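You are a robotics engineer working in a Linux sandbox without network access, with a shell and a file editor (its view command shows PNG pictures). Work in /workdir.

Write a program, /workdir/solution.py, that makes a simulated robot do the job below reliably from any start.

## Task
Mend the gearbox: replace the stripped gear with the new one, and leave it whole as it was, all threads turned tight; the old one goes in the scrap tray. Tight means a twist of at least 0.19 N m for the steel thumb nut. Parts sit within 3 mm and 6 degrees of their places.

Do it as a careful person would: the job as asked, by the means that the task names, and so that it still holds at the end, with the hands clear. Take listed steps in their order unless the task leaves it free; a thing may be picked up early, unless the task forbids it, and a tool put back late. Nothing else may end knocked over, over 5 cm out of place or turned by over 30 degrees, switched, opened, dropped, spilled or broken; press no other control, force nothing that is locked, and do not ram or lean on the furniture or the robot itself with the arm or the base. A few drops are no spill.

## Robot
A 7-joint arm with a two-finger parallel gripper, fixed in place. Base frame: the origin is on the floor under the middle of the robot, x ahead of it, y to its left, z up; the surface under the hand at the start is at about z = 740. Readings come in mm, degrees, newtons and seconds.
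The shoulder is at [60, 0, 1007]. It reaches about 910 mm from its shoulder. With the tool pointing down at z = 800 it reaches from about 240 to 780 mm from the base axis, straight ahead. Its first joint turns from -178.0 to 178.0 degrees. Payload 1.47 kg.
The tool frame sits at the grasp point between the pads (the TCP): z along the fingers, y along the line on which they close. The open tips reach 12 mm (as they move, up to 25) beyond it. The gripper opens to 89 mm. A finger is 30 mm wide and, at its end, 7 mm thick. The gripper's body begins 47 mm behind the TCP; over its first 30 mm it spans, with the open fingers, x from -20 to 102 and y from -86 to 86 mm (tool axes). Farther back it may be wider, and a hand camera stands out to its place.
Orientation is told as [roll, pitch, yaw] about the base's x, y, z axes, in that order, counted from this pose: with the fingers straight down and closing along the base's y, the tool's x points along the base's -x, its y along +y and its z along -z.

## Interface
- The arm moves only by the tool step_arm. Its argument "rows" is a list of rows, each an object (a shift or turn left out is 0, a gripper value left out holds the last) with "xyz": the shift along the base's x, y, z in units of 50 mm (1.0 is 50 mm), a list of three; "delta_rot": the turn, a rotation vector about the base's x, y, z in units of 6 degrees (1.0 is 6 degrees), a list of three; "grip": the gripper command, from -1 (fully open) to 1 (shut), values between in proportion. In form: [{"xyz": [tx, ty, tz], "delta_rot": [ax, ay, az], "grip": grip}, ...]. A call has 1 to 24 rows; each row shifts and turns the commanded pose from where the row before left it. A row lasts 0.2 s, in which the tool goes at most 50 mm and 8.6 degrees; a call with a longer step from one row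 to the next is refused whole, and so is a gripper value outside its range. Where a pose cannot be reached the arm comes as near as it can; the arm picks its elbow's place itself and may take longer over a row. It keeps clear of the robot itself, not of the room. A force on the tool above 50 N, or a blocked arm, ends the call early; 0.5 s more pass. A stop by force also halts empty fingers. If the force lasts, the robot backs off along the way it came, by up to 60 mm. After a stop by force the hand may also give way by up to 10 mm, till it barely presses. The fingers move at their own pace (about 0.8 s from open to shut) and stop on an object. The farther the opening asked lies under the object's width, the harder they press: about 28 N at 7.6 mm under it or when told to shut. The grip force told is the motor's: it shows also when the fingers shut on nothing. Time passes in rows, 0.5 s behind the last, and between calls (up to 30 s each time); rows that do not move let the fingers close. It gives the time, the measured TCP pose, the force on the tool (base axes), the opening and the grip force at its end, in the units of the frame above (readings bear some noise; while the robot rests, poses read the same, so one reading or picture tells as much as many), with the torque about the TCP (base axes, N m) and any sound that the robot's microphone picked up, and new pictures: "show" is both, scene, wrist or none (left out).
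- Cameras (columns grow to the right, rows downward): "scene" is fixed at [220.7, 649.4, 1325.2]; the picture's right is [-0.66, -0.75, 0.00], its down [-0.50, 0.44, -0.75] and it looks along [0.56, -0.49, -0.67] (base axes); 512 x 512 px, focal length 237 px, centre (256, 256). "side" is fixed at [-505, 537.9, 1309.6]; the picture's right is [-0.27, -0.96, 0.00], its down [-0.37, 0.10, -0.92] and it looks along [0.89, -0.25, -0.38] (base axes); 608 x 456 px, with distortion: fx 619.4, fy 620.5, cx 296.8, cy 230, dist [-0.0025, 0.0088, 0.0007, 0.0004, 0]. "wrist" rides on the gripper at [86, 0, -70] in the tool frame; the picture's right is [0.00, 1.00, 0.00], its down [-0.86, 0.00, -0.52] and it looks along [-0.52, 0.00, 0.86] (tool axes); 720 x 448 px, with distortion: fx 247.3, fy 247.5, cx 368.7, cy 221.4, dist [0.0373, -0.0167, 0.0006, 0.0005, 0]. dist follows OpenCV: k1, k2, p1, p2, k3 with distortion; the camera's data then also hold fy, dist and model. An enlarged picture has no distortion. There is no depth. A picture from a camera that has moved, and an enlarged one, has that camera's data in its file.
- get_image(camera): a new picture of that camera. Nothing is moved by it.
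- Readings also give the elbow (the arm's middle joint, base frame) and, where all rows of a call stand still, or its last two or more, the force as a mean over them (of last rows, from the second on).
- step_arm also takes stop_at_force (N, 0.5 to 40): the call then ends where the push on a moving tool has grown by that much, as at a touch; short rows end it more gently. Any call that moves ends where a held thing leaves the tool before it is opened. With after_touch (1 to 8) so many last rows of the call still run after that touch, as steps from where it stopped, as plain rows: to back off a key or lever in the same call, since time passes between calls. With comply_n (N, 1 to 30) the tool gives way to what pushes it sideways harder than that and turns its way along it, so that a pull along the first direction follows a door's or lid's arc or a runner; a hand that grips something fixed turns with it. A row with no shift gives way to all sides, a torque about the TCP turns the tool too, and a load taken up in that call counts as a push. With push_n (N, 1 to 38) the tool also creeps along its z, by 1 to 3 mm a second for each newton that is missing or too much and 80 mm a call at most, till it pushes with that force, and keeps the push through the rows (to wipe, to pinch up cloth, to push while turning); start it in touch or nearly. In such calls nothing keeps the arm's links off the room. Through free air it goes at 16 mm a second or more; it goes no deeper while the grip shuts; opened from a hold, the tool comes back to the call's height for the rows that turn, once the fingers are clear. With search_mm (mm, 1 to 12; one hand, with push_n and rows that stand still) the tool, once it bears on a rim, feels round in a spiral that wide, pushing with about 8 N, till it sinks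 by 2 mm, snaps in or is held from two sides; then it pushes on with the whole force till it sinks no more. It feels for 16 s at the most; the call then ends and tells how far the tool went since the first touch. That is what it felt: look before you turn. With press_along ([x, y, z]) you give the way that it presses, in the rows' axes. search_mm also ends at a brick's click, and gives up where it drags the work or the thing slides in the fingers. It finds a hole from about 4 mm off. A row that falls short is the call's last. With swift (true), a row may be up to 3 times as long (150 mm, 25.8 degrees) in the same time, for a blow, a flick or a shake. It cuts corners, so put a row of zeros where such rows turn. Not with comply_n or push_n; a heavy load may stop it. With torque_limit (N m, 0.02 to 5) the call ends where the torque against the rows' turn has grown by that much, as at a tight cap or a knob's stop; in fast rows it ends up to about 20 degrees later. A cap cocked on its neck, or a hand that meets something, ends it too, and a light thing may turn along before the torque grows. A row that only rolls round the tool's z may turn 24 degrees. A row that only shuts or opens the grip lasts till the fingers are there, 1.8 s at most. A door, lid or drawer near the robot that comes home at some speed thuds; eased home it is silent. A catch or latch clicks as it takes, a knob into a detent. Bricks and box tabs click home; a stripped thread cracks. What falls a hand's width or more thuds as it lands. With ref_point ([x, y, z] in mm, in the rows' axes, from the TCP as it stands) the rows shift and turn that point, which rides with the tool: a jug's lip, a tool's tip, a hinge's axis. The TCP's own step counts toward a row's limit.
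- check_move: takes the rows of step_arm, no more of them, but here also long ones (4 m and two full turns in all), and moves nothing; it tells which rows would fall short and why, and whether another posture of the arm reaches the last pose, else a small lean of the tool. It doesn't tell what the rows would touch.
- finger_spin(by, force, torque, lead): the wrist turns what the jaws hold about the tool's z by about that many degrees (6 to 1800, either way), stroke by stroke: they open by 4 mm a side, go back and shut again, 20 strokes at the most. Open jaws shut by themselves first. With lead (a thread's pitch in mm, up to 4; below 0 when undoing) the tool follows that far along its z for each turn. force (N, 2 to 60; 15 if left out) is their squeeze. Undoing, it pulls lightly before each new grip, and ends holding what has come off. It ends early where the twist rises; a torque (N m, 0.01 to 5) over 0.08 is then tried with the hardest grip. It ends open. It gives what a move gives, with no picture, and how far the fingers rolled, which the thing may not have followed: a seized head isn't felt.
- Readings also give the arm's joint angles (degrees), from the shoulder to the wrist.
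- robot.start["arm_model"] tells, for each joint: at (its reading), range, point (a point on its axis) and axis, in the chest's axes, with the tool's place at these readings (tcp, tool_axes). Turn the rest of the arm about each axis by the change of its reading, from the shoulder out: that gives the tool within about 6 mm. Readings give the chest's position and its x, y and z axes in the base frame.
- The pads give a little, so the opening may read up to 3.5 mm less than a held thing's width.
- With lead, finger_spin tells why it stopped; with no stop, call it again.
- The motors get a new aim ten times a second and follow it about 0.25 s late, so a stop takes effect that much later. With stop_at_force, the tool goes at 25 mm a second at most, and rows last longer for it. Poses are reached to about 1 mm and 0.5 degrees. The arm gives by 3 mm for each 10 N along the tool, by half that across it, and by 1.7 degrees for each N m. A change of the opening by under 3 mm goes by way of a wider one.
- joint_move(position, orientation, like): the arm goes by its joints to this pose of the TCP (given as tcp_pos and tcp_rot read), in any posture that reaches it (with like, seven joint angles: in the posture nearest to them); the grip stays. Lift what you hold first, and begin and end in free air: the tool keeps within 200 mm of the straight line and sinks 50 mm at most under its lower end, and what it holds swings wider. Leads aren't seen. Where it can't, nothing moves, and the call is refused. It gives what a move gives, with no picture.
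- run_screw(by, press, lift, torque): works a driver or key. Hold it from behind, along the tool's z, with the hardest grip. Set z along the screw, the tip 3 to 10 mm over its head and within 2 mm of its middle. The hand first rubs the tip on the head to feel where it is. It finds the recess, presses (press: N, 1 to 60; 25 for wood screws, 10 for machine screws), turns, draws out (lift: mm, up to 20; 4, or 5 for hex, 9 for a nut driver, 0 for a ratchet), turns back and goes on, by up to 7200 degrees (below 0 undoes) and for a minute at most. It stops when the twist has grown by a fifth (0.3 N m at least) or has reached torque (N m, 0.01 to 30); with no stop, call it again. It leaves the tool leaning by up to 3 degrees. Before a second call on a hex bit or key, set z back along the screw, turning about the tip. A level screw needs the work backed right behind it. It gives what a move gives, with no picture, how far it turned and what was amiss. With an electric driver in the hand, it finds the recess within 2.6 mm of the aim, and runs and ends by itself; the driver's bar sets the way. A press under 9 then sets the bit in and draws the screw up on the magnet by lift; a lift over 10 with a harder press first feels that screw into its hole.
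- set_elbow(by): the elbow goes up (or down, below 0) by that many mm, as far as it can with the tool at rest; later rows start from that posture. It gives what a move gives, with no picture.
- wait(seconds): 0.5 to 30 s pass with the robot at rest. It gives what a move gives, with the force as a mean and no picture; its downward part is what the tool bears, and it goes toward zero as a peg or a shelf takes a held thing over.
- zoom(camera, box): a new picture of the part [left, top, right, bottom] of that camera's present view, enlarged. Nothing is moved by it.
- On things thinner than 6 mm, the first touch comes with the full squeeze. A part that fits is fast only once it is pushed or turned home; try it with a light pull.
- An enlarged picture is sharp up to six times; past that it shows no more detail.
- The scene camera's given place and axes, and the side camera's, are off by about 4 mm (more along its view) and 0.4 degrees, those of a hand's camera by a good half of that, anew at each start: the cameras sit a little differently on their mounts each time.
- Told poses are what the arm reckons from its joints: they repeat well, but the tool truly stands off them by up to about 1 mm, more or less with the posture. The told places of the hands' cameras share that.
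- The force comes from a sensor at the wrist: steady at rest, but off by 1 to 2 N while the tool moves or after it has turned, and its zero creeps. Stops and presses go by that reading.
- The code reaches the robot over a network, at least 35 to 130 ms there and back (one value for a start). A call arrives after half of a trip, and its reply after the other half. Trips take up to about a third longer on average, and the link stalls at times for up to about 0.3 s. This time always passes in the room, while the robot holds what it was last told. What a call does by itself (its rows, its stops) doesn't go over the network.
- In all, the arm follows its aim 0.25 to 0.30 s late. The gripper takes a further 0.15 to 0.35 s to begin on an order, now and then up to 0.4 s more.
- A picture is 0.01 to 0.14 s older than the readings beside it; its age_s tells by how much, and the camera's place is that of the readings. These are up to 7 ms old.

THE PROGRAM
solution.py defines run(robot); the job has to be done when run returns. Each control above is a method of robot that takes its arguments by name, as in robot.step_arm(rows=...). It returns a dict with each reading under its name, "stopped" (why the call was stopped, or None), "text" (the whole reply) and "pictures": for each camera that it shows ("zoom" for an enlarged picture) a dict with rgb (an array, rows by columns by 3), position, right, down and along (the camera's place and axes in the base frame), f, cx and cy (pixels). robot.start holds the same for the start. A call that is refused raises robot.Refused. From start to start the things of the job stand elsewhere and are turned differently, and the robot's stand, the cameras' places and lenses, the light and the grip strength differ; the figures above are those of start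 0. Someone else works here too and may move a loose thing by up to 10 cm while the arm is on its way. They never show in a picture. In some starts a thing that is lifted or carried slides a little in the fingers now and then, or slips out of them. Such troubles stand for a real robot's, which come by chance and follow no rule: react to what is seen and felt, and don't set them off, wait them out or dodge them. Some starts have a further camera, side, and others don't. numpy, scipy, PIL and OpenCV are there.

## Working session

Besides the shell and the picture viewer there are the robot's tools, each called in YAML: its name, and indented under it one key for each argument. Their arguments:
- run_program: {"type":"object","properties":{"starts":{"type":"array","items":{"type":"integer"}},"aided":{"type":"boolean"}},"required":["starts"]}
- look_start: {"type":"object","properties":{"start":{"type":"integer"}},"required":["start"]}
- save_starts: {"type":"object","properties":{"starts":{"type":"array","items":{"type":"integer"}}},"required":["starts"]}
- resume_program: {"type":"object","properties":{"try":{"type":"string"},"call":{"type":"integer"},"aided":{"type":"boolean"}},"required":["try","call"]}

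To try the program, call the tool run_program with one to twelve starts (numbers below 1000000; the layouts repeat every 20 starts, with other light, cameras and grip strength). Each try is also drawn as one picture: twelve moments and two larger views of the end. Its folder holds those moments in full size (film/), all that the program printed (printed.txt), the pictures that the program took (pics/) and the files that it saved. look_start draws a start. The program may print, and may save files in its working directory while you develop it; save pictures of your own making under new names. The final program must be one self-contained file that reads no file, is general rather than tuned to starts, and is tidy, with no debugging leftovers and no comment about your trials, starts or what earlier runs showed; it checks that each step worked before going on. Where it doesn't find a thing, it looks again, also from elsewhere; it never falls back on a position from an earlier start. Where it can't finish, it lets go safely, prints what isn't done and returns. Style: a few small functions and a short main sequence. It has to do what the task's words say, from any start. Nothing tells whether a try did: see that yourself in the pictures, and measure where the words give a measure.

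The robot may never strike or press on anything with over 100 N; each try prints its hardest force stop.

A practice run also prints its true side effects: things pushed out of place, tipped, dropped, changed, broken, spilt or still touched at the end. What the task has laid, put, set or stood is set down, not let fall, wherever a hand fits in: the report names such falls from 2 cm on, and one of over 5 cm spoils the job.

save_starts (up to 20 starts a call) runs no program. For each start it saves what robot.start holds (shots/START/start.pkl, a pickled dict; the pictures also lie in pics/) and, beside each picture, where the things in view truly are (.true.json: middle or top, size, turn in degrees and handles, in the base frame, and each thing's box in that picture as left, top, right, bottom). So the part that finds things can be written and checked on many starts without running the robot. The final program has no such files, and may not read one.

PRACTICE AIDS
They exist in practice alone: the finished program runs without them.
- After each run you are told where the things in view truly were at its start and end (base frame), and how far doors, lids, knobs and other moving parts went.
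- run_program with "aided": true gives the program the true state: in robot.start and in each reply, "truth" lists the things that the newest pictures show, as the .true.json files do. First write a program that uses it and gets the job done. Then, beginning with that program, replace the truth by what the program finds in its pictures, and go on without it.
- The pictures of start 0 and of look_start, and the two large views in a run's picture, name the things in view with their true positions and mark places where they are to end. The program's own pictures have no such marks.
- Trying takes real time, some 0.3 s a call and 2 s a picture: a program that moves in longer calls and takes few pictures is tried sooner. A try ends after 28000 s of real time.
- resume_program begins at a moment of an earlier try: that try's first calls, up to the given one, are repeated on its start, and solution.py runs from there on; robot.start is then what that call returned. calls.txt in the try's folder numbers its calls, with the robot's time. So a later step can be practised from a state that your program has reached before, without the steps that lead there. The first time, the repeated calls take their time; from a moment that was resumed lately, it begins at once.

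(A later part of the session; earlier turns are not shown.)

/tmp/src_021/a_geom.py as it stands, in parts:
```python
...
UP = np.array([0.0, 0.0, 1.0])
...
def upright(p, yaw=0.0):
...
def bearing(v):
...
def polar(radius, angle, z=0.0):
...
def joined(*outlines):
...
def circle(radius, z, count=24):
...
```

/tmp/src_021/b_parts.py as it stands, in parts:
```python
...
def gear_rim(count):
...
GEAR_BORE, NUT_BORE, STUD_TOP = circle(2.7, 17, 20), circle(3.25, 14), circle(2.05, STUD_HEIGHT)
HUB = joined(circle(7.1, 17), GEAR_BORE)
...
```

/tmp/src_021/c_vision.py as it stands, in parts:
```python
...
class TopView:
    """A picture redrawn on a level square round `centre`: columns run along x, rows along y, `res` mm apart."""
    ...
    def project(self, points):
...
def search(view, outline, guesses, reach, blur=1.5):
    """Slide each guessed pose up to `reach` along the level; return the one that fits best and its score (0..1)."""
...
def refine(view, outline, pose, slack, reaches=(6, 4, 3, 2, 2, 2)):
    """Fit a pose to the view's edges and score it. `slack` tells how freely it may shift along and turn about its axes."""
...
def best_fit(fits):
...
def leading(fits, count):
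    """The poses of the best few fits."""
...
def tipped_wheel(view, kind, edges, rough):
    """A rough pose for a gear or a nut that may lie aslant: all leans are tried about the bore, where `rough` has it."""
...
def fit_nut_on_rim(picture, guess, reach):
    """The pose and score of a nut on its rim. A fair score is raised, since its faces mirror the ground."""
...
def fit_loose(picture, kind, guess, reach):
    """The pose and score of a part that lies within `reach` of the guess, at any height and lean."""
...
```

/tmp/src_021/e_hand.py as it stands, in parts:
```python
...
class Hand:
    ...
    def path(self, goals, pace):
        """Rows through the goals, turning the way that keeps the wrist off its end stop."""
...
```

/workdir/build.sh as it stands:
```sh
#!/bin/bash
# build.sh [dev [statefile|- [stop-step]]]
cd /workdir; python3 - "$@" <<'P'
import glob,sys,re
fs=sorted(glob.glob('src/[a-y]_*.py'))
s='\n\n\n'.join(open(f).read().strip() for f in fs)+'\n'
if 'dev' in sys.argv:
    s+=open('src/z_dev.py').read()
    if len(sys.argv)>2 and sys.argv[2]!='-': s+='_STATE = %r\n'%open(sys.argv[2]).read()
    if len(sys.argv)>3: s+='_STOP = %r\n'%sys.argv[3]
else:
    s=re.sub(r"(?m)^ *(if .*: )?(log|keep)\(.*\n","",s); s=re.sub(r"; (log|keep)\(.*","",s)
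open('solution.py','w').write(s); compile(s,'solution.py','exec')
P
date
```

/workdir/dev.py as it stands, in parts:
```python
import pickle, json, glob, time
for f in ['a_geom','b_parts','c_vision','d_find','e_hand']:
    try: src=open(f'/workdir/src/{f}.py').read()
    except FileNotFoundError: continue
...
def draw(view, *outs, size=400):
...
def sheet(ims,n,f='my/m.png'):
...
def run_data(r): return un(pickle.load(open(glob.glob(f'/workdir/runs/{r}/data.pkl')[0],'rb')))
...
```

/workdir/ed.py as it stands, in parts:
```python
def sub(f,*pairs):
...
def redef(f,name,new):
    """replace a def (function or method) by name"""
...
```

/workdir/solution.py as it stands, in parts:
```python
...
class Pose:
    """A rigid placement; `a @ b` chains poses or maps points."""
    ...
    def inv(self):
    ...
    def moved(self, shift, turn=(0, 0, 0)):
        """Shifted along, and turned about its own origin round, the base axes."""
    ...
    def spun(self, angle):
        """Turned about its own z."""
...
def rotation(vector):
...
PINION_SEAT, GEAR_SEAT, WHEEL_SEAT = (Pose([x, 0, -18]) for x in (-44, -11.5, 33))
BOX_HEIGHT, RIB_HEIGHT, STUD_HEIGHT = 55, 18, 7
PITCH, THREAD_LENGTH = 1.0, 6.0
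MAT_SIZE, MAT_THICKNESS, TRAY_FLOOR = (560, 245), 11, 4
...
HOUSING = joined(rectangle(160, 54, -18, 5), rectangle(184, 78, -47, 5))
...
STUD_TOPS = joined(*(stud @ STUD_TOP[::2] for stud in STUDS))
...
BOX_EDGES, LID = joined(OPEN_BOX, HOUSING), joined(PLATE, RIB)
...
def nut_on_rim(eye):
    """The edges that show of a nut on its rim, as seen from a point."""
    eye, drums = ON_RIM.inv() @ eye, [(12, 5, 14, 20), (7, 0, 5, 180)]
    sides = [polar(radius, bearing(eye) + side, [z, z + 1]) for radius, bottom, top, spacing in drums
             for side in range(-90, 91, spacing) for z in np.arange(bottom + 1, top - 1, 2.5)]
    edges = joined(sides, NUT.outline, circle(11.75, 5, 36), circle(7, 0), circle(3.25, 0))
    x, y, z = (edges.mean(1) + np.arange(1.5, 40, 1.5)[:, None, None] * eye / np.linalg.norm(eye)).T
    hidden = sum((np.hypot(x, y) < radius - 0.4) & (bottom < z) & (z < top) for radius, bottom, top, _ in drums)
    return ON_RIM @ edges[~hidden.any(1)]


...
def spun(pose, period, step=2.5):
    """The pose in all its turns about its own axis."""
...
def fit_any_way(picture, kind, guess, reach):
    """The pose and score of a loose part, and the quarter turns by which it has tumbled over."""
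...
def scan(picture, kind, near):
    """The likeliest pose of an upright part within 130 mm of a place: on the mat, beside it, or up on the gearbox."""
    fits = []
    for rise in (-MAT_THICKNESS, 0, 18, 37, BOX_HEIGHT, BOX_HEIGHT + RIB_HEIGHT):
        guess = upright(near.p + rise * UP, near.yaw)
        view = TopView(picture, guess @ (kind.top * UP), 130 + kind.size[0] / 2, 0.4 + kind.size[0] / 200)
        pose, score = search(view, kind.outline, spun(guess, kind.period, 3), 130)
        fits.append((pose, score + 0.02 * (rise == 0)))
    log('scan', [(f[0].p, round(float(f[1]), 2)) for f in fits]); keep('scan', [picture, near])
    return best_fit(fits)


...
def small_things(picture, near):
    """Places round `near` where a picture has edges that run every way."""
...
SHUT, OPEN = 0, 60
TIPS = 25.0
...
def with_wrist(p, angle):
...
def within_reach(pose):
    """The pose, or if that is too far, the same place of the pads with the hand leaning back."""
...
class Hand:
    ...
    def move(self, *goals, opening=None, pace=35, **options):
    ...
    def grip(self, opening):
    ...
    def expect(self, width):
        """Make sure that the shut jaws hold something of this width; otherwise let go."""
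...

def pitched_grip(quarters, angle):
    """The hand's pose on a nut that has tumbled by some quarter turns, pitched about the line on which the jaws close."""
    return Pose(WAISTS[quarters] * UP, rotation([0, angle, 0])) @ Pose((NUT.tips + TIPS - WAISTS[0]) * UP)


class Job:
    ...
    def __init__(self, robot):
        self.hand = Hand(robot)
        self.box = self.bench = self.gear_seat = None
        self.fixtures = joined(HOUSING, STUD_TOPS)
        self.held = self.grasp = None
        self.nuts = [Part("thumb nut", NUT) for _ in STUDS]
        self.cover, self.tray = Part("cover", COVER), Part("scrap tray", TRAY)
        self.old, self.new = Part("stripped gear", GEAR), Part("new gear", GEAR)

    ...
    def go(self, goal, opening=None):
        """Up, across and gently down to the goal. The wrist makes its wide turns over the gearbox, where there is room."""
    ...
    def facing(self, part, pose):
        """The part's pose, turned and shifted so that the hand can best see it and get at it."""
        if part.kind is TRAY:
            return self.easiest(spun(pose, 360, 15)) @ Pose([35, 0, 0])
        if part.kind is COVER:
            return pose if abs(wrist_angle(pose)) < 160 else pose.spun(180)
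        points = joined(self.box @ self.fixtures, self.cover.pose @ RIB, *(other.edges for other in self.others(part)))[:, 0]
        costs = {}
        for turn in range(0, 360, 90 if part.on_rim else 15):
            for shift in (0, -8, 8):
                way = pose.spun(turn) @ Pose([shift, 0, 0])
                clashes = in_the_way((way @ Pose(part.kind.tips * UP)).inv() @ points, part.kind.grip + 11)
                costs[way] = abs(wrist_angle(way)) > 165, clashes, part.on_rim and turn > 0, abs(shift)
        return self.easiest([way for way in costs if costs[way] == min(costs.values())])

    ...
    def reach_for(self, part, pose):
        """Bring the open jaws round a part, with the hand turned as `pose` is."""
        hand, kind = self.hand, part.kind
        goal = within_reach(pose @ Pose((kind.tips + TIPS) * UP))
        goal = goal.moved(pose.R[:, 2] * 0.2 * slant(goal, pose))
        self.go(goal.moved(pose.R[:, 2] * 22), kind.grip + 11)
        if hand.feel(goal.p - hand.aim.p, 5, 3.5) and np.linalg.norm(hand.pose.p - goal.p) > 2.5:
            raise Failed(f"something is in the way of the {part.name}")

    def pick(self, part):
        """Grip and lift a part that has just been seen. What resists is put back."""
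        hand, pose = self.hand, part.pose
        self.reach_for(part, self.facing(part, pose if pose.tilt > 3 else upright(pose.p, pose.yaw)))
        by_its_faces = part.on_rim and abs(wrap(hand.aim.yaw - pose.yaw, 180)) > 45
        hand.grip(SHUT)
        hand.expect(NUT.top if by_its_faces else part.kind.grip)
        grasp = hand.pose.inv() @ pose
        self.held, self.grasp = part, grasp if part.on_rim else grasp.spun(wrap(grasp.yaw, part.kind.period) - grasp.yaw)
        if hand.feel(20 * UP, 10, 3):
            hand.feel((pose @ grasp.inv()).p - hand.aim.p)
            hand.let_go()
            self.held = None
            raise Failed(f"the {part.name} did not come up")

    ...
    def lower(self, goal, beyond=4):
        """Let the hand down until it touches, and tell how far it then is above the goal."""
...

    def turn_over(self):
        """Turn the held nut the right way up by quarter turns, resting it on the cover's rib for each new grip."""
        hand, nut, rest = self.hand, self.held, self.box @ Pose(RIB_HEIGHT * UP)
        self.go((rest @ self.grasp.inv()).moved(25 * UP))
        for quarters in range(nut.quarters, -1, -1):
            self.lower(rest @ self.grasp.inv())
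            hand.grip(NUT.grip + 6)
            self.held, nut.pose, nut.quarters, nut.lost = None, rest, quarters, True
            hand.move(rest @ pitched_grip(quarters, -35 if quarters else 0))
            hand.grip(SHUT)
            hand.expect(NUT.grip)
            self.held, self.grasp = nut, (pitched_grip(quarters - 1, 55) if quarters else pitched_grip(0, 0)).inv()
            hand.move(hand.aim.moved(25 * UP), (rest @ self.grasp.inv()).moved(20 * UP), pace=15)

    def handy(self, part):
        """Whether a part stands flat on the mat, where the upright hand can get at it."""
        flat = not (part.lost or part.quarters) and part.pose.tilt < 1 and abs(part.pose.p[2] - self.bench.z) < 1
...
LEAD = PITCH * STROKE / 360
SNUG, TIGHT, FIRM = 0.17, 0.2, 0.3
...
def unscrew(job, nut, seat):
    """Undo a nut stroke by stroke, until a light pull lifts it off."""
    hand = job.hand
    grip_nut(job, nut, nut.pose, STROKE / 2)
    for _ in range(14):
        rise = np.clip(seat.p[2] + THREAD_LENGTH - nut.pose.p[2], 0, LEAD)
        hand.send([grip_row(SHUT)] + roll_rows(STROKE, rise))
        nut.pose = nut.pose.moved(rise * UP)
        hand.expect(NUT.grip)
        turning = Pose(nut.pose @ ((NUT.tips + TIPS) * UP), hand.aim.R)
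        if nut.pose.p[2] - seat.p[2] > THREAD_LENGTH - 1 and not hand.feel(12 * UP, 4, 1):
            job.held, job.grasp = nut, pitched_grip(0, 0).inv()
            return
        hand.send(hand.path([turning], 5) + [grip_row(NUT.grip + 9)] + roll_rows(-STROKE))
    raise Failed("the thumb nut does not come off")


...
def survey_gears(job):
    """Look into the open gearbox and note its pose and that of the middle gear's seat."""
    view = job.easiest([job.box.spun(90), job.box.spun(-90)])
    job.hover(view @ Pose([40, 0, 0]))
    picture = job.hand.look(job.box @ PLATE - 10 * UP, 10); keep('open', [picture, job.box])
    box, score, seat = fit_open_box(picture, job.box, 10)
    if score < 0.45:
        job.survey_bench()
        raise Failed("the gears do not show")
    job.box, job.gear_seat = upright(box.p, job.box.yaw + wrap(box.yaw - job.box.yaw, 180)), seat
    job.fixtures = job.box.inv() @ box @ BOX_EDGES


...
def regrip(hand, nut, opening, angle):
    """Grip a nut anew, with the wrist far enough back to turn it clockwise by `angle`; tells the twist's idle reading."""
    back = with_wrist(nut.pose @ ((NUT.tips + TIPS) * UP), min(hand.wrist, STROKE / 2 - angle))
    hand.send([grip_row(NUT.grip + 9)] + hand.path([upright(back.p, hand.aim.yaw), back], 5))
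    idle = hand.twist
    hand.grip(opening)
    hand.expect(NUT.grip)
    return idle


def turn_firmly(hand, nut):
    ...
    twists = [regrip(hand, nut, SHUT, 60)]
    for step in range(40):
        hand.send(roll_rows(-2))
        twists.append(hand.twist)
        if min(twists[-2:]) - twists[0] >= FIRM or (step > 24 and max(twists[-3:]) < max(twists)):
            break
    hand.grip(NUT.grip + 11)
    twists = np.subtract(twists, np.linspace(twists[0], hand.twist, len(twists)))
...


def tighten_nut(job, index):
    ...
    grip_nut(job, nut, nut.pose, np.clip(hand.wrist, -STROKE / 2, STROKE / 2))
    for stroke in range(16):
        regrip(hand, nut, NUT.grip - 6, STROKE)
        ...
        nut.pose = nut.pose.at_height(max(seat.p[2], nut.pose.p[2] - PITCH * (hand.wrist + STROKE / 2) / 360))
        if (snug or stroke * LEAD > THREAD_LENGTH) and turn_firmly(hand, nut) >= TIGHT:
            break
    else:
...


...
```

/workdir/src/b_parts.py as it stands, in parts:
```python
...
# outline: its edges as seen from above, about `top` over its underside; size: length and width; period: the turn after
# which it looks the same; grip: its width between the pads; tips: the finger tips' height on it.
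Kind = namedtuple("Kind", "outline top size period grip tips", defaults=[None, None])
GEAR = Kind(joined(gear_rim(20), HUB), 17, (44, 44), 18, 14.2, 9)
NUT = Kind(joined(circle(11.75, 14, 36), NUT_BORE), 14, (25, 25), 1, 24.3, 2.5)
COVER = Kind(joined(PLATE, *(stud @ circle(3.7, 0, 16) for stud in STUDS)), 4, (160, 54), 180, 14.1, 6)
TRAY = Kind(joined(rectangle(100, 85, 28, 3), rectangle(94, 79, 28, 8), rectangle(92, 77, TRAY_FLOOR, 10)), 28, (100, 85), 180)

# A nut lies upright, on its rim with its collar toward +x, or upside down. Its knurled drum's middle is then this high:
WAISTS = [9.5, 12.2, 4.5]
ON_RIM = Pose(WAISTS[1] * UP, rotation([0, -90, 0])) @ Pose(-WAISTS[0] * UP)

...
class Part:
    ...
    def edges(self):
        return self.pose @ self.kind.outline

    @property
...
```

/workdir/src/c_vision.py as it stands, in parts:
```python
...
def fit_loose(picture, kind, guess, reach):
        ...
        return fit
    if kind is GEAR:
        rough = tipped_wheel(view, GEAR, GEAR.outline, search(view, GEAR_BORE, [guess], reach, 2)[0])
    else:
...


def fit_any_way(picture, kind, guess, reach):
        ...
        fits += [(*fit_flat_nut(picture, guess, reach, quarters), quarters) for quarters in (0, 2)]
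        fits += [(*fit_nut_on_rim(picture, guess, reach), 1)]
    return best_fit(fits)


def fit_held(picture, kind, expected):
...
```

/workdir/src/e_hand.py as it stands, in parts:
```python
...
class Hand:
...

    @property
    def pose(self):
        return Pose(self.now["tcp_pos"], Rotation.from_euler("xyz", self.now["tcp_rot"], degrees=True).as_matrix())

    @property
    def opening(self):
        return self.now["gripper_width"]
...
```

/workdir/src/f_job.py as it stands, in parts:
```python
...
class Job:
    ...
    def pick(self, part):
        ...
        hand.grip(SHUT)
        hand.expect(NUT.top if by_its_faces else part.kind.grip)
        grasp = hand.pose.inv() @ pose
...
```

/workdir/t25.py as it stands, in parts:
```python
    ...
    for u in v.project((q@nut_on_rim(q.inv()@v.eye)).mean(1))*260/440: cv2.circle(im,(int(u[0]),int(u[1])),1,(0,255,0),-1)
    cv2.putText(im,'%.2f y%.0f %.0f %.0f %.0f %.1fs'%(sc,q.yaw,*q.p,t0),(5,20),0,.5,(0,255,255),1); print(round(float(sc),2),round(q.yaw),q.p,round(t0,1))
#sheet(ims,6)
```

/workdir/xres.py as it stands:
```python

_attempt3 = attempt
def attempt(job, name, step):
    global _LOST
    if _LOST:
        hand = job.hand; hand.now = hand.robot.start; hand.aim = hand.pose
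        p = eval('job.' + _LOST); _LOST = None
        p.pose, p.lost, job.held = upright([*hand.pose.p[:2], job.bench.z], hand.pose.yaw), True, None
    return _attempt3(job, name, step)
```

View /workdir/my/m.png

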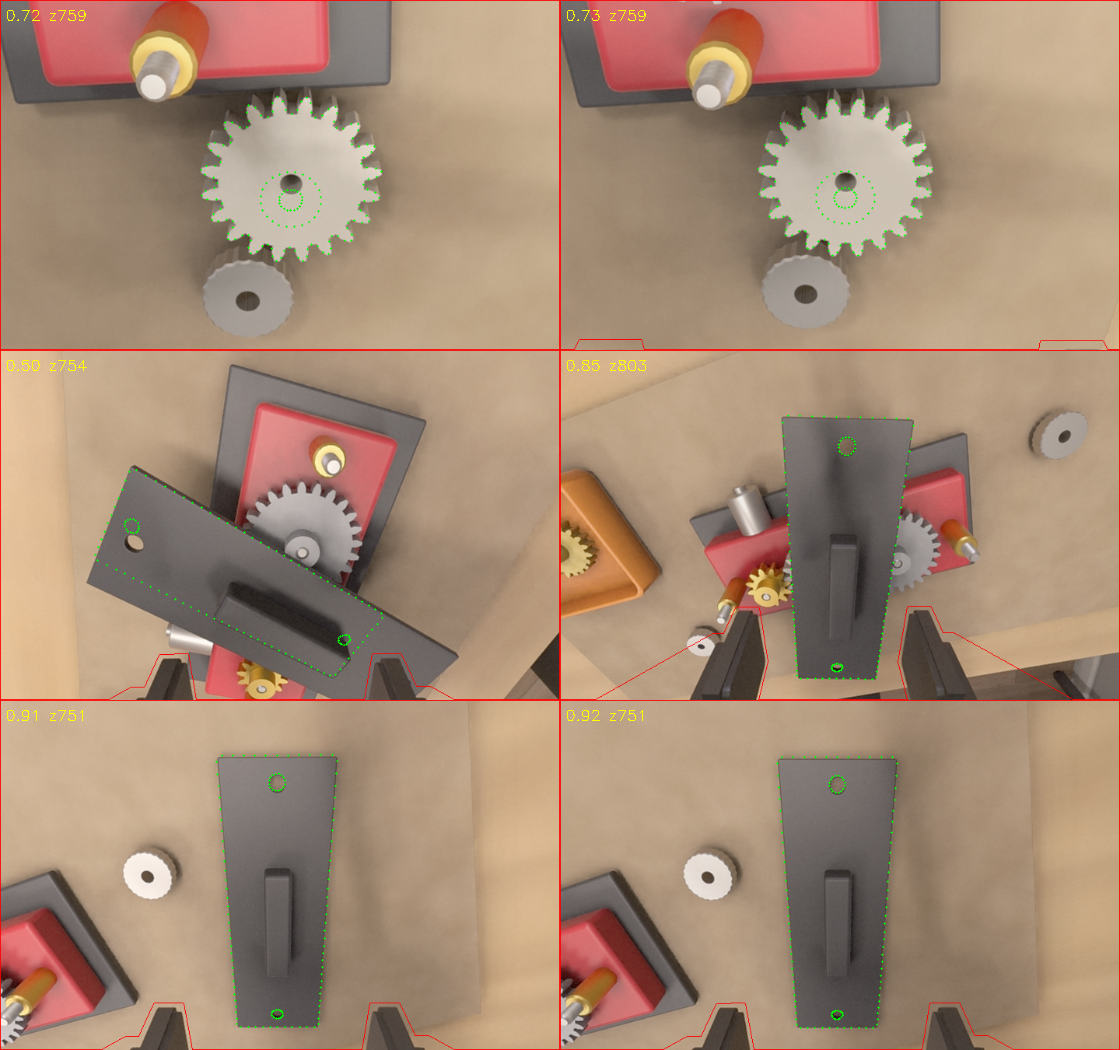

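```bash
cd /workdir && python3 - <<'P'
from ed import *
sub('b_parts', '''# which it looks the same; grip: its width between the pads; tips: the finger tips' height on it.
Kind = namedtuple("Kind", "outline top size period grip tips", defaults=[None, None])
GEAR = Kind(joined(gear_rim(20), HUB), 17, (44, 44), 18, 14.2, 9)
NUT = Kind(joined(circle(11.75, 14, 36), NUT_BORE), 14, (25, 25), 1, 24.3, 2.5)
''', '''# which it looks the same; grip: its width between the pads; tips: the finger tips' height on it; waists: the height of
# its wheel's middle when it lies upright, on its rim and upside down.
Kind = namedtuple("Kind", "outline top size period grip tips waists", defaults=[None] * 3)
GEAR = Kind(joined(gear_rim(20), HUB), 17, (44, 44), 18, 14.2, 9, (4, 21.7, 13))
UPTURNED_GEAR = GEAR._replace(outline=joined(gear_rim(20) + 9 * UP, GEAR_BORE, GEAR_BORE), grip=43.4)
NUT = Kind(joined(circle(11.75, 14, 36), NUT_BORE), 14, (25, 25), 1, 24.3, 2.5, (9.5, 12.2, 4.5))
''', '''# A nut lies upright, on its rim with its collar toward +x, or upside down. Its knurled drum's middle is then this high:
WAISTS = [9.5, 12.2, 4.5]
''', '''# A nut that has tumbled on to its rim, with its collar toward +x.
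''', '''    @property
    def edges(self):''', '''    @property
    def shape(self):
        return UPTURNED_GEAR if self.kind is GEAR and self.quarters else self.kind

    @property
    def edges(self):''', "        return self.pose @ self.kind.outline\n", "        return self.pose @ self.shape.outline\n")
import re
for f in ('b_parts','c_vision'):
    p=f'src/{f}.py'; s=open(p).read().replace('WAISTS','NUT.waists'); open(p,'w').write(s)
sub('c_vision', '''    if kind is GEAR:
        rough = tipped_wheel(view, GEAR, GEAR.outline, search''', '''    if kind.waists:
        rough = tipped_wheel(view, kind, kind.outline, search''',
'''        fits += [(*fit_nut_on_rim(picture, guess, reach), 1)]
''', '''        fits += [(*fit_nut_on_rim(picture, guess, reach), 1)]
    if kind is GEAR and score < 0.8:
        fits += [(*fit_loose(picture, UPTURNED_GEAR, guess, reach), 2)]
''')
P
cat > t30.py <<'P'
exec(open('dev.py').read())
import os
for d in sorted(glob.glob('runs/01[349]_*')+glob.glob('runs/021_*')):
  D=run_data(os.path.basename(d)); out=[]
  for n,p,g,r,pose,sc in [x for x in D.get('sees',[]) if 'gear' in x[0]]:
    if sc>=0.8: continue
    q,s2=fit_loose(p,UPTURNED_GEAR,upright(g.p),r); out.append('%s %.2f/%.2f%s'%(n[0],sc,s2,'*z%.0f t%.0f'%(q.p[2],q.tilt) if s2>max(sc,.5) else ''))
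  print(d[5:],*out,sep=' | ')
P
time python3 t30.py
```

```text
013_start1
013_start10
013_start13 | s 0.76/0.28 | n 0.09/0.14 | n 0.08/0.15
013_start17 | s 0.10/0.15 | s 0.28/0.33 | s 0.11/0.25 | s 0.03/0.04 | s 0.09/0.14 | s 0.13/0.12 | s 0.09/0.17 | s 0.11/0.14 | s 0.32/0.39 | s 0.09/0.24 | s 0.05/0.07 | s 0.15/0.14 | s 0.12/0.15 | s 0.09/0.12 | s 0.10/0.13 | s 0.32/0.39 | s 0.10/0.23 | s 0.05/0.07 | s 0.16/0.14 | s 0.13/0.23 | s 0.09/0.12 | s 0.12/0.13 | s 0.27/0.39 | s 0.13/0.25 | s 0.08/0.08 | s 0.09/0.10 | s 0.11/0.18 | s 0.13/0.26
013_start2 | s 0.12/0.18 | s 0.05/0.09 | s 0.09/0.17 | s 0.10/0.17 | s 0.11/0.19 | s 0.12/0.24 | s 0.10/0.16 | s 0.04/0.07 | s 0.08/0.25 | s 0.11/0.17 | s 0.12/0.19 | s 0.13/0.22 | s 0.12/0.13 | s 0.06/0.08 | s 0.09/0.19 | s 0.10/0.18 | s 0.12/0.19 | s 0.12/0.22 | s 0.11/0.15 | s 0.04/0.08 | s 0.09/0.23 | s 0.10/0.22 | s 0.11/0.18 | s 0.11/0.23
013_start4
013_start8
013_start9
014_start20
014_start21
014_start22
014_start23
014_start24
014_start26
014_start27
014_start29
019_start3
019_start9 | n 0.15/0.23
021_start25
021_start28 | n 0.12/0.25 | n 0.72/0.99*z750 t0 | n 0.73/0.99*z750 t0 | n 0.73/0.99*z750 t0 | n 0.72/0.99*z750 t0 | n 0.73/0.99*z750 t0
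021_start30
021_start31
021_start32
021_start33
021_start34
021_start35
021_start36
021_start37 | n 0.05/0.13
021_start38
021_start39
real	1m21.795s
user	1m16.395s
sys	0m2.305s
```

```bash
cd /workdir && python3 - <<'P'
from ed import *
sub('c_vision', "(-MAT_THICKNESS, 0, 18, 37,", "(-MAT_THICKNESS, 0, 9, 20, 37,")
redef('f_job','pitched_grip','''
def plain_grip(kind):
    """The hand's pose on a part."""
    return Pose((kind.tips + TIPS) * UP)


def pitched_grip(kind, quarters, angle):
    """The hand's pose on a wheel that has tumbled by some quarter turns, pitched about the line on which the jaws close."""
    return Pose(kind.waists[quarters] * UP, rotation([0, angle, 0])) @ Pose((TIPS - 7) * UP)
''')
redef('f_job','turn_over','''
    def turn_over(self):
        """Turn the held nut or gear the right way up by quarter turns, resting it on top of the gearbox for each new grip."""
        hand, part, kind = self.hand, self.held, self.held.kind
        rest = self.box @ Pose(RIB_HEIGHT * UP if kind is NUT else self.inside @ WHEEL_SEAT @ (GEAR.top * UP))
        self.go((rest @ self.grasp.inv()).moved(25 * UP))
        for quarters in range(part.quarters, -1, -1):
            self.lower(rest @ self.grasp.inv())
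            hand.grip(hand.opening + 7)
            self.held, part.pose, part.quarters, part.lost = None, rest, quarters, True
            hand.move(rest @ (pitched_grip(kind, quarters, -35) if quarters else plain_grip(kind)))
            hand.grip(SHUT)
            hand.expect(part.shape.grip)
            self.held, self.grasp = part, (pitched_grip(kind, quarters - 1, 55) if quarters else plain_grip(kind)).inv()
            hand.move(hand.aim.moved(25 * UP), (rest @ self.grasp.inv()).moved(20 * UP), pace=15)
''')
sub('f_job', "        self.fixtures = joined(HOUSING, STUD_TOPS)\n", "        self.inside = Pose()  # which way round the gears lie in the box\n",
 "self.box @ self.fixtures,", "self.box @ self.inside @ BOX_EDGES,",
 "part.kind.grip + 11)\n                costs", "part.shape.grip + 11)\n                costs",
 """        hand, kind = self.hand, part.kind
        goal = within_reach(pose @ Pose((kind.tips + TIPS) * UP))
""", """        hand, goal = self.hand, within_reach(pose @ plain_grip(part.kind))
""", "* 22), kind.grip + 11)", "* 22), part.shape.grip + 11)",
 "else part.kind.grip)", "else part.shape.grip)")
sub('g_steps', "    job.fixtures = job.box.inv() @ box @ BOX_EDGES", "    job.inside = job.box.inv() @ box",
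 "pitched_grip(0, 0).inv()", "plain_grip(NUT).inv()",
 "Pose(nut.pose @ ((NUT.tips + TIPS) * UP), hand.aim.R)", "Pose(nut.pose @ plain_grip(NUT).p, hand.aim.R)",
 "with_wrist(nut.pose @ ((NUT.tips + TIPS) * UP), min", "with_wrist(nut.pose @ plain_grip(NUT).p, min",
 """        if min(twists[-2:]) - twists[0] >= FIRM or (step > 24 and max(twists[-3:]) < max(twists)):
            break
""", """        loose, slipping = step > 6 and max(twists) - twists[0] < SNUG / 2, step > 24 and max(twists[-3:]) < max(twists)
        if loose or slipping or min(twists[-2:]) - twists[0] >= FIRM:
            break
""", "    for stroke in range(16):", "    for _ in range(24):", "stroke * LEAD > THREAD_LENGTH", "nut.pose.p[2] <= seat.p[2]")
P
cat >> xres.py <<'P'
_attempt4 = attempt
def attempt(job, name, step):
    if not hasattr(job, 'inside'): job.inside = Pose().spun(180 * ((job.box.inv() @ job.gear_seat.p)[0] > 0))
    return _attempt4(job, name, step)
P
./build.sh dev runs/021_start28/state_122.txt && cat xres.py >> solution.py && echo "_LOST='new'; _STOP='fit the cover'" >> solution.py; sed -n 131,133p runs/021_start28/calls.txt
```

```text
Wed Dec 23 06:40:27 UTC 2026
131 304.7 s step_arm
132 307.1 s step_arm
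133 309.6 s step_arm
```

resume_program:
  try: "021_start28"
  call: 132

```text
start 28: the program ran to its end; ended at 419 s after 55 calls; force stops 0; side effects: none; picture: runs/022_start28/film.png
truly, at the start (base frame, mm): gearbox housing middle [416.0, 411.0, 784.0], turned -34.0 degrees; brass pinion middle [376.0, 431.0, 796.0], turned -34.0 degrees; large gear middle [440.0, 388.0, 796.0], turned -34.0 degrees; new gear middle [614.0, 276.0, 759.0], turned 9.0 degrees; gear cover middle [412.0, 406.0, 815.0], turned -34.0 degrees; steel thumb nut middle [355.0, 445.0, 817.0], turned -34.0 degrees; steel thumb nut middle [470.0, 368.0, 817.0], turned -34.0 degrees; stripped gear middle [403.0, 414.0, 796.0], turned -34.0 degrees; scrap top [392.0, 604.0, 754.0], turned 133.0 degrees; brown work mat middle [396.0, 424.0, 745.0], turned -43.0 degrees; scrap tray middle [393.0, 606.0, 763.0], turned 133.0 degrees
truly, at the end (base frame, mm): gearbox housing middle [415.0, 411.0, 784.0], turned -34.0 degrees; brass pinion middle [376.0, 431.0, 796.0], turned -34.0 degrees; large gear middle [439.0, 388.0, 796.0], turned -36.0 degrees; new gear middle [403.0, 413.0, 796.0], turned 94.0 degrees; gear cover middle [239.0, 556.0, 760.0], turned 36.0 degrees; steel thumb nut middle [274.0, 476.0, 758.0], turned 93.0 degrees; steel thumb nut middle [537.0, 331.0, 758.0], turned 79.0 degrees; stripped gear middle [395.0, 601.0, 763.0], turned 103.0 degrees; scrap top [392.0, 605.0, 754.0], turned 134.0 degrees; brown work mat middle [396.0, 424.0, 745.0], turned -43.0 degrees; scrap tray middle [394.0, 606.0, 763.0], turned 134.0 degrees; gearbox leaflet middle [693.0, 594.0, 873.0], turned -34.0 degrees
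```

```bash
cd /workdir && grep -v "^ *off" runs/022_start28/log.txt | sed -n 6,40p | cut -c1-125
```

```text
127 t320 517.8 358.6 871.8 | 0.3 0.1 -36.8 F 0.1 2.7 -0.7 Mz 0.0 w 60.0 0 q7 -94
    sees new gear [515.12 361.52 749.91] [-1.5   2.83 -0.19] tilt 0.3 score 0.99 TUMBLEDTUMBLED
129 t322 517.5 358.7 871.8 | 0.3 0.1 -36.8 F 0.0 2.7 -0.4 Mz 0.0 w 54.3 0 q7 -94
130 t326 515.9 361.2 806.4 | 0.0 0.2 -22.8 F -0.3 0.1 0.4 Mz 0.0 w 54.3 0 q7 -104 stop_a=10
131 t328 516.2 361.9 784.6 | 0.0 0.2 -22.8 F 0.4 0.6 0.1 Mz 0.0 w 54.3 0 q7 -104 stop_a=5
132 t329 516.3 361.9 784.8 | 0.0 0.2 -22.8 F 0.6 0.4 -0.1 Mz 0.0 w 43.1 28 q7 -104
133 t332 516.8 360.8 805.1 | 0.1 0.2 -22.8 F 0.0 -0.2 -0.6 Mz 0.0 w 43.1 28 q7 -104 stop_a=10
134 t336 439.1 388.0 864.4 | 0.1 0.2 152.0 F 0.1 -2.8 0.0 Mz 0.01 w 43.1 27 q7 77
135 t337 438.9 387.8 845.0 | 0.1 0.2 152.0 F -0.1 -0.3 -0.3 Mz 0.0 w 43.1 28 q7 77 stop_a=4
136 t340 439.1 388.5 838.5 | 0.1 0.2 152.0 F 0.1 0.0 0.6 Mz -0.01 w 43.1 28 q7 77 stop_a=4 TOUCH
    lower [ 1.    0.82 -0.3 ]
137 t341 438.7 387.7 838.7 | 0.1 0.2 152.0 F -0.4 0.0 -0.2 Mz 0.0 w 50.0 0 q7 77
138 t343 448.1 381.4 831.9 | 0.2 -35.0 146.1 F 0.0 -0.6 -0.4 Mz -0.04 w 50.0 0 q7 54
139 t345 448.0 381.5 832.0 | 0.2 -35.0 146.1 F 0.1 -0.8 -0.6 Mz -0.05 w 43.1 28 q7 54
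140 t349 427.1 395.3 856.0 | 0.0 54.9 146.1 F -0.2 2.0 0.7 Mz -0.2 w 43.1 28 q7 133
141 t353 427.1 395.3 836.3 | 0.1 54.8 146.1 F 0.2 -0.2 0.1 Mz 0.0 w 43.1 28 q7 135 stop_a=4 TOUCH
    lower [ 0.06 -0.82  0.18]
142 t354 427.0 395.3 836.2 | 0.1 54.8 146.1 F 0.0 0.0 -0.1 Mz 0.0 w 50.4 0 q7 135
143 t357 447.4 382.2 840.5 | 0.1 -34.8 146.1 F 0.2 -2.6 -1.2 Mz -0.17 w 50.0 0 q7 56
144 t359 448.3 381.9 840.8 | 0.1 -34.8 146.1 F 0.2 -2.5 -1.2 Mz -0.16 w 43.1 28 q7 56
145 t363 426.6 396.3 838.5 | -0.6 55.1 146.0 F 0.0 -0.1 -0.3 Mz 0.01 w 43.1 28 q7 136
146 t366 427.4 396.2 820.5 | -0.5 55.1 146.1 F 0.2 -0.3 1.0 Mz 0.04 w 43.1 28 q7 137 stop_a=4 TOUCH
    lower [0.36 0.08 2.08]
147 t368 427.4 396.2 820.4 | -0.5 55.1 146.1 F 0.0 -0.3 0.7 Mz 0.03 w 50.0 0 q7 137
148 t370 439.6 387.6 838.1 | 0.0 0.1 146.1 F 0.2 -1.8 -0.9 Mz 0.01 w 50.0 0 q7 84
149 t372 439.4 387.8 838.1 | 0.0 0.1 146.4 F 0.0 -1.7 -0.5 Mz 0.01 w 13.7 28 q7 84
150 t373 439.0 387.9 857.9 | 0.0 0.1 146.4 F 0.3 -1.6 -0.7 Mz 0.01 w 13.7 28 q7 84
    place [490.34 268.26 750.1 ] 51.1
151 t375 489.8 267.6 871.0 | 0.0 0.1 146.4 F 0.3 -1.3 -0.6 Mz 0.01 w 13.7 28 q7 68
152 t378 490.1 268.2 819.9 | 0.0 0.1 146.4 F 0.2 -0.1 -0.3 Mz 0.01 w 13.7 28 q7 69 stop_a=10
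    grasp new gear [0.2  0.14 0.12] slant 0.05 score 0.65
      -> [  0.31   0.14 -34.  ] -9.73
154 t381 489.6 268.3 790.0 | 0.0 0.1 146.4 F 0.0 0.2 -0.1 Mz 0.0 w 13.7 28 q7 70 stop_a=4
155 t383 489.6 268.4 784.0 | 0.0 0.1 146.4 F 0.1 0.1 0.4 Mz 0.0 w 13.7 28 q7 70 stop_a=4 TOUCH
    lower [-1.08  0.2  -0.1 ]
```

View /workdir/runs/022_start28/film.png

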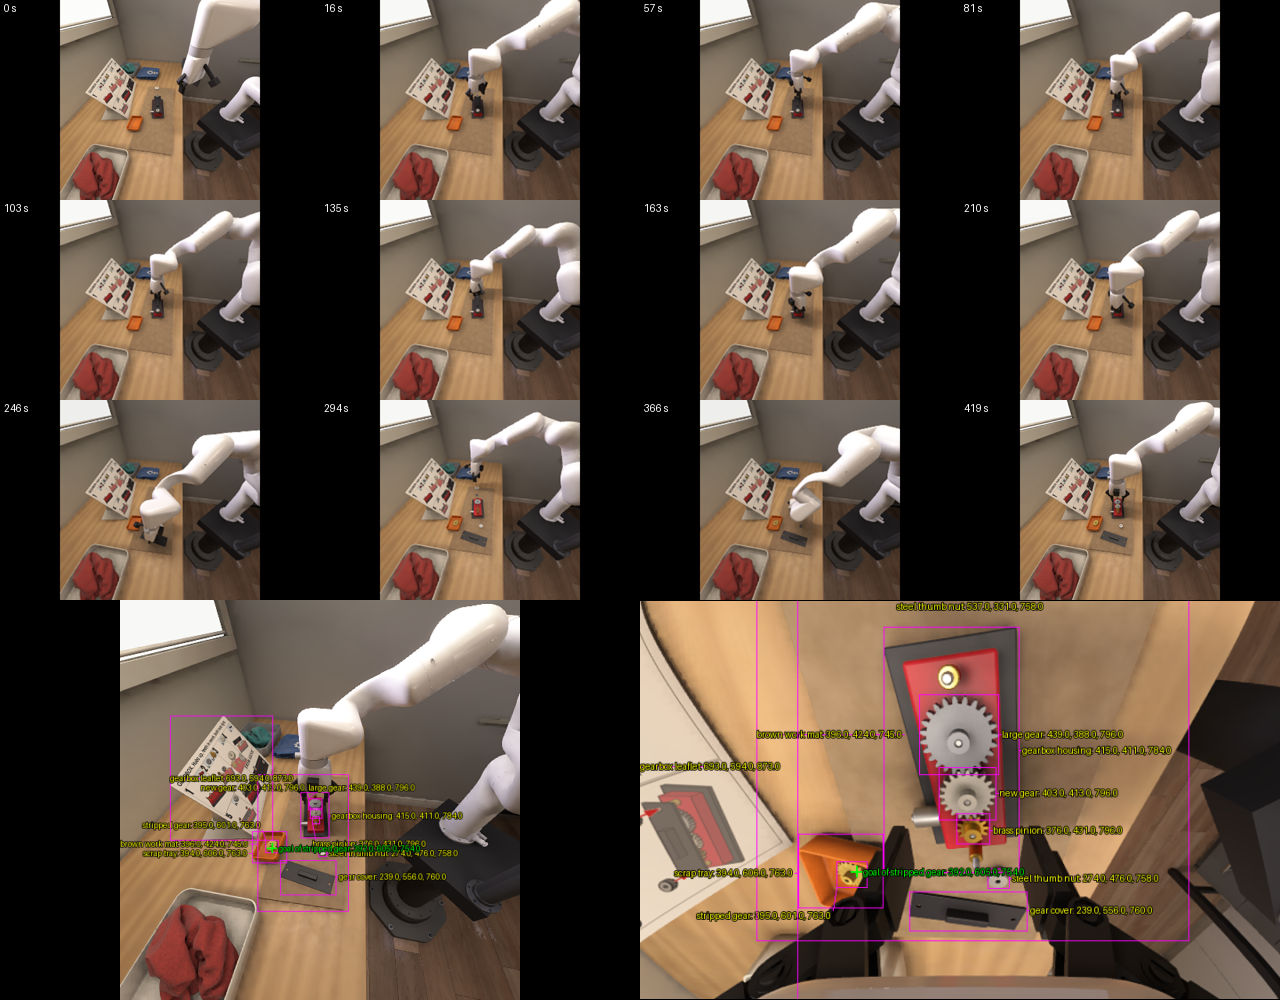

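```bash
cd /workdir && ls runs/013_start2 | head -20; for s in 2 17; do grep -h "injected" runs/013_start$s/log.txt; done; python3 - <<'P'
import cv2,numpy as np
ims=[cv2.imread(f'/workdir/runs/013_start{s}/film.png')[600:] for s in (2,17)]
cv2.imwrite('/workdir/my/m.png',np.vstack(ims))
P
```

```text
calls.txt
data.pkl
film
film.png
log.txt
pics
printed.txt
solution.py
state_0.txt
state_20.txt
state_22.txt
state_51.txt
state_80.txt
state_94.txt
    TROUBLE injected drop stripped gear [171.77   7.65 111.1 ]
    TROUBLE injected drop thumb nut [-45.1  -87.58   8.8 ]
    TROUBLE injected drop thumb nut [ 6.38 95.2   8.4 ]
    TROUBLE injected drop cover [43.93 50.54 65.8 ]
    TROUBLE injected drop stripped gear [-104.54  -75.91   91.3 ]
```

View /workdir/my/m.png

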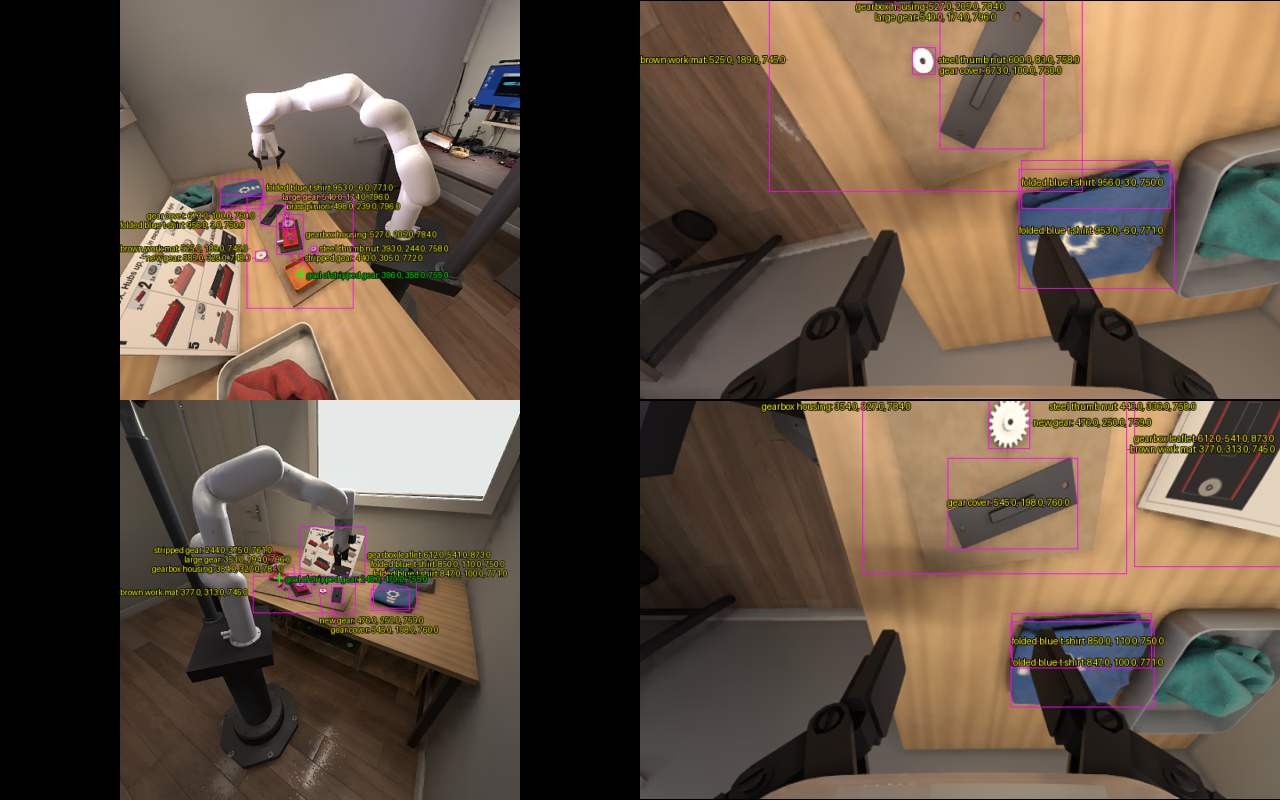

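```bash
cd /workdir && python3 - <<'P'
from ed import *
sub('b_parts', '''
# A nut that has tumbled on to its rim, with its collar toward +x.
ON_RIM = Pose(NUT.waists[1] * UP, rotation([0, -90, 0])) @ Pose(-NUT.waists[0] * UP)
''', '')
redef('b_parts','nut_on_rim','''
def on_its_rim(kind, eye):
    """The edges that show from a point of a nut or gear that stands on its rim, with its underside toward +x."""
    pose = Pose(kind.waists[1] * UP, rotation([0, -90, 0])) @ upright(-kind.waists[0] * UP, kind.period / 2)
    if kind is NUT:
        drums, underside = [(12, 5, 14, 20), (7, 0, 5, 180)], joined(circle(11.75, 5, 36), circle(7, 0), circle(3.25, 0))
    else:
        drums, underside = [(19, 0, 8, 9), (7.1, 8, 17, 180)], joined(gear_rim(20), GEAR_BORE) * [1, 1, 0]
    eye = pose.inv() @ eye
    sides = [polar(radius, bearing(eye) + side, [z, z + 1]) for radius, bottom, top, spacing in drums
             for side in range(-90, 91, spacing) for z in np.arange(bottom + 1, top - 1, 2.5)]
    edges = joined(sides, kind.outline, underside)
    x, y, z = (edges.mean(1) + np.arange(1.5, 40, 1.5)[:, None, None] * eye / np.linalg.norm(eye)).T
    hidden = sum((np.hypot(x, y) < radius - 0.4) & (bottom < z) & (z < top) for radius, bottom, top, _ in drums)
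    return pose @ edges[~hidden.any(1)]
''')
redef('c_vision','fit_nut_on_rim','''
def fit_on_rim(picture, kind, guess, reach):
    """The pose and score of a nut or gear on its rim. A fair score is raised, since its faces mirror the ground."""
    coarse, fine = (TopView(picture, guess.p + kind.waists[1] * UP, reach + kind.size[0], res) for res in (0.4, 0.2))
    fits = [search(coarse, on_its_rim(kind, way.inv() @ fine.eye), [way], reach)
            for rise in (0, -MAT_THICKNESS) for way in spun(guess.moved(rise * UP), 360, 6)]
    pose, score = best_fit(refine(fine, on_its_rim(kind, way.inv() @ fine.eye), way, [3, 3, 1, 0, 1, 5]) for way in leading(fits, 8))
    return pose, score + 0.12 * (score > 0.52)
''')
sub('c_vision','fit_nut_on_rim(picture, guess, reach), 1)]','fit_on_rim(picture, NUT, guess, reach), 1)]',
 "guess, reach), 2)]\n", "guess, reach), 2), (*fit_on_rim(picture, GEAR, guess, reach), 1)]\n")
sub('f_job',"NUT.top if by_its_faces","part.kind.top if by_its_faces")
P
cat > t31.py <<'P'
exec(open('dev.py').read())
ims=[]
for s,at in ((2,[440,305,750.3]),(17,[244,375,750.3])):
  D=run_data(f'013_start{s}'); g=Pose(at); seen=[]
  for p in [x[0] for x in D['scan']][-8:]+[x[1] for x in D['sees'] if x[0].startswith('str')][-8:]:
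    v=TopView(p,g.p+16*UP,35,.2)
    if v.seen.mean()<.8 or any(np.linalg.norm(v.eye-e)<10 for e in seen): continue
    seen.append(v.eye); t0=time.time(); q,sc=fit_on_rim(p,GEAR,g,25); t0=time.time()-t0
    im=draw(v,size=350)
    for u in v.project((q@on_its_rim(GEAR,q.inv()@v.eye)).mean(1)): cv2.circle(im,(int(u[0]),int(u[1])),1,(0,255,0),-1)
    cv2.putText(im,'%.2f y%.0f %.0f %.0f %.0f %.1fs'%(sc,q.yaw,*q.p,t0),(5,20),0,.5,(255,0,0),1); ims.append(im)
sheet(ims,3)
P
python3 t31.py
```

```text
(no output)
```

View /workdir/my/m.png

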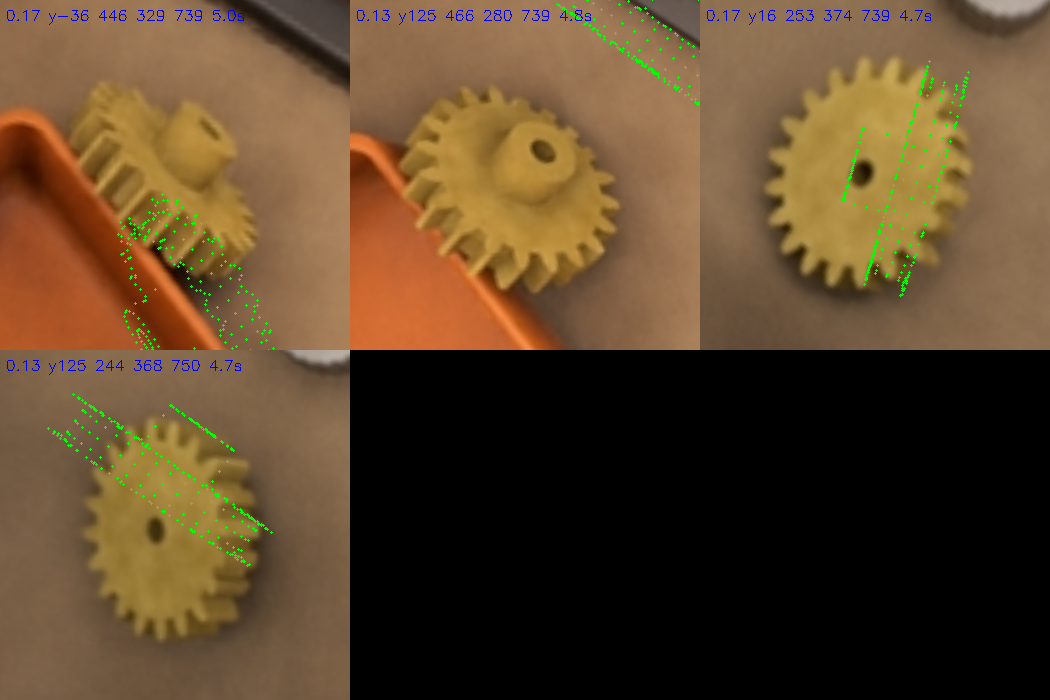

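```bash
cd /workdir && python3 - <<'P'
from ed import *
import ast
def get(path,name):
    s=open(path).read(); n=[x for x in ast.walk(ast.parse(s)) if isinstance(x,ast.FunctionDef) and x.name==name][0]
    return '\n'.join(s.split('\n')[n.lineno-1:n.end_lineno])
old='runs/022_start28/solution.py'
redef('b_parts','on_its_rim',get(old,'nut_on_rim'))
redef('c_vision','fit_on_rim',get(old,'fit_nut_on_rim'))
sub('b_parts','''    """The edges that show of a nut on its rim, as seen from a point."""
    eye, drums = ON_RIM.inv() @ eye''','''    """The edges that show from a point of a nut that lies on its rim, with its collar toward +x."""
    pose = Pose(NUT.waists[1] * UP, rotation([0, -90, 0])) @ Pose(-NUT.waists[0] * UP)
    eye, drums = pose.inv() @ eye''', "return ON_RIM @", "return pose @")
sub('c_vision','fit_on_rim(picture, NUT, guess, reach), 1)]','fit_nut_on_rim(picture, guess, reach), 1)]',
  "guess, reach), 2), (*fit_on_rim(picture, GEAR, guess, reach), 1)]\n","guess, reach), 2)]\n")
sub('f_job',"part.kind.top if by_its_faces","NUT.top if by_its_faces")
P
./build.sh dev; diff <(sed '/development harness/,$d' solution.py) <(sed '/development harness/,$d' runs/022_start28/solution.py) | head -30
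cat > t31.py <<'P'
exec(open('dev.py').read())
ims=[]
for s,at in ((2,[440,305,750.3]),(17,[244,375,750.3])):
  D=run_data(f'013_start{s}'); g=Pose(at); seen=[]
  for p,near in D['scan'][-2:]: print([x.p for x in small_things(p,near)], near.p)
  for p in [x[0] for x in D['scan']][-8:]+[x[1] for x in D['sees'] if x[0].startswith('str')][-8:]:
    v=TopView(p,g.p+16*UP,35,.2)
    if v.seen.mean()<.6 or any(np.linalg.norm(v.eye-e)<10 for e in seen): continue
    seen.append(v.eye); t0=time.time(); q,sc,k=fit_any_way(p,GEAR,g,25); t0=time.time()-t0
    im=draw(v,size=350)
    for u in v.project((q@(UPTURNED_GEAR if k else GEAR).outline).mean(1)): cv2.circle(im,(int(u[0]),int(u[1])),1,(0,255,0),-1)
    cv2.putText(im,'%.2f q%d t%.0f %.0f %.0f %.0f %.1fs'%(sc,k,q.tilt,*q.p,t0),(5,20),0,.5,(255,0,0),1); ims.append(im)
sheet(ims,3)
P
python3 t31.py
```

```text
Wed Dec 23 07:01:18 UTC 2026
158a159,161
> # A nut that has tumbled on to its rim, with its collar toward +x.
> ON_RIM = Pose(NUT.waists[1] * UP, rotation([0, -90, 0])) @ Pose(-NUT.waists[0] * UP)
> 
166,168c169,170
<     """The edges that show from a point of a nut that lies on its rim, with its collar toward +x."""
<     pose = Pose(NUT.waists[1] * UP, rotation([0, -90, 0])) @ Pose(-NUT.waists[0] * UP)
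<     eye, drums = pose.inv() @ eye, [(12, 5, 14, 20), (7, 0, 5, 180)]
---
>     """The edges that show of a nut on its rim, as seen from a point."""
>     eye, drums = ON_RIM.inv() @ eye, [(12, 5, 14, 20), (7, 0, 5, 180)]
174c176
<     return pose @ edges[~hidden.any(1)]
---
>     return ON_RIM @ edges[~hidden.any(1)]
[array([409.71, 302.26, 750.2 ]), array([491.71, 249.26, 750.2 ])] [422.71 341.26 750.2 ]
[array([382.71, 412.26, 750.2 ]), array([344.71, 357.26, 750.2 ])] [422.71 341.26 750.2 ]
[array([358.92, 363.98, 750.3 ]), array([275.92, 328.98, 750.3 ])] [259.92 419.98 750.3 ]
[array([268.92, 330.98, 750.3 ]), array([228.92, 533.98, 750.3 ])] [259.92 419.98 750.3 ]
```

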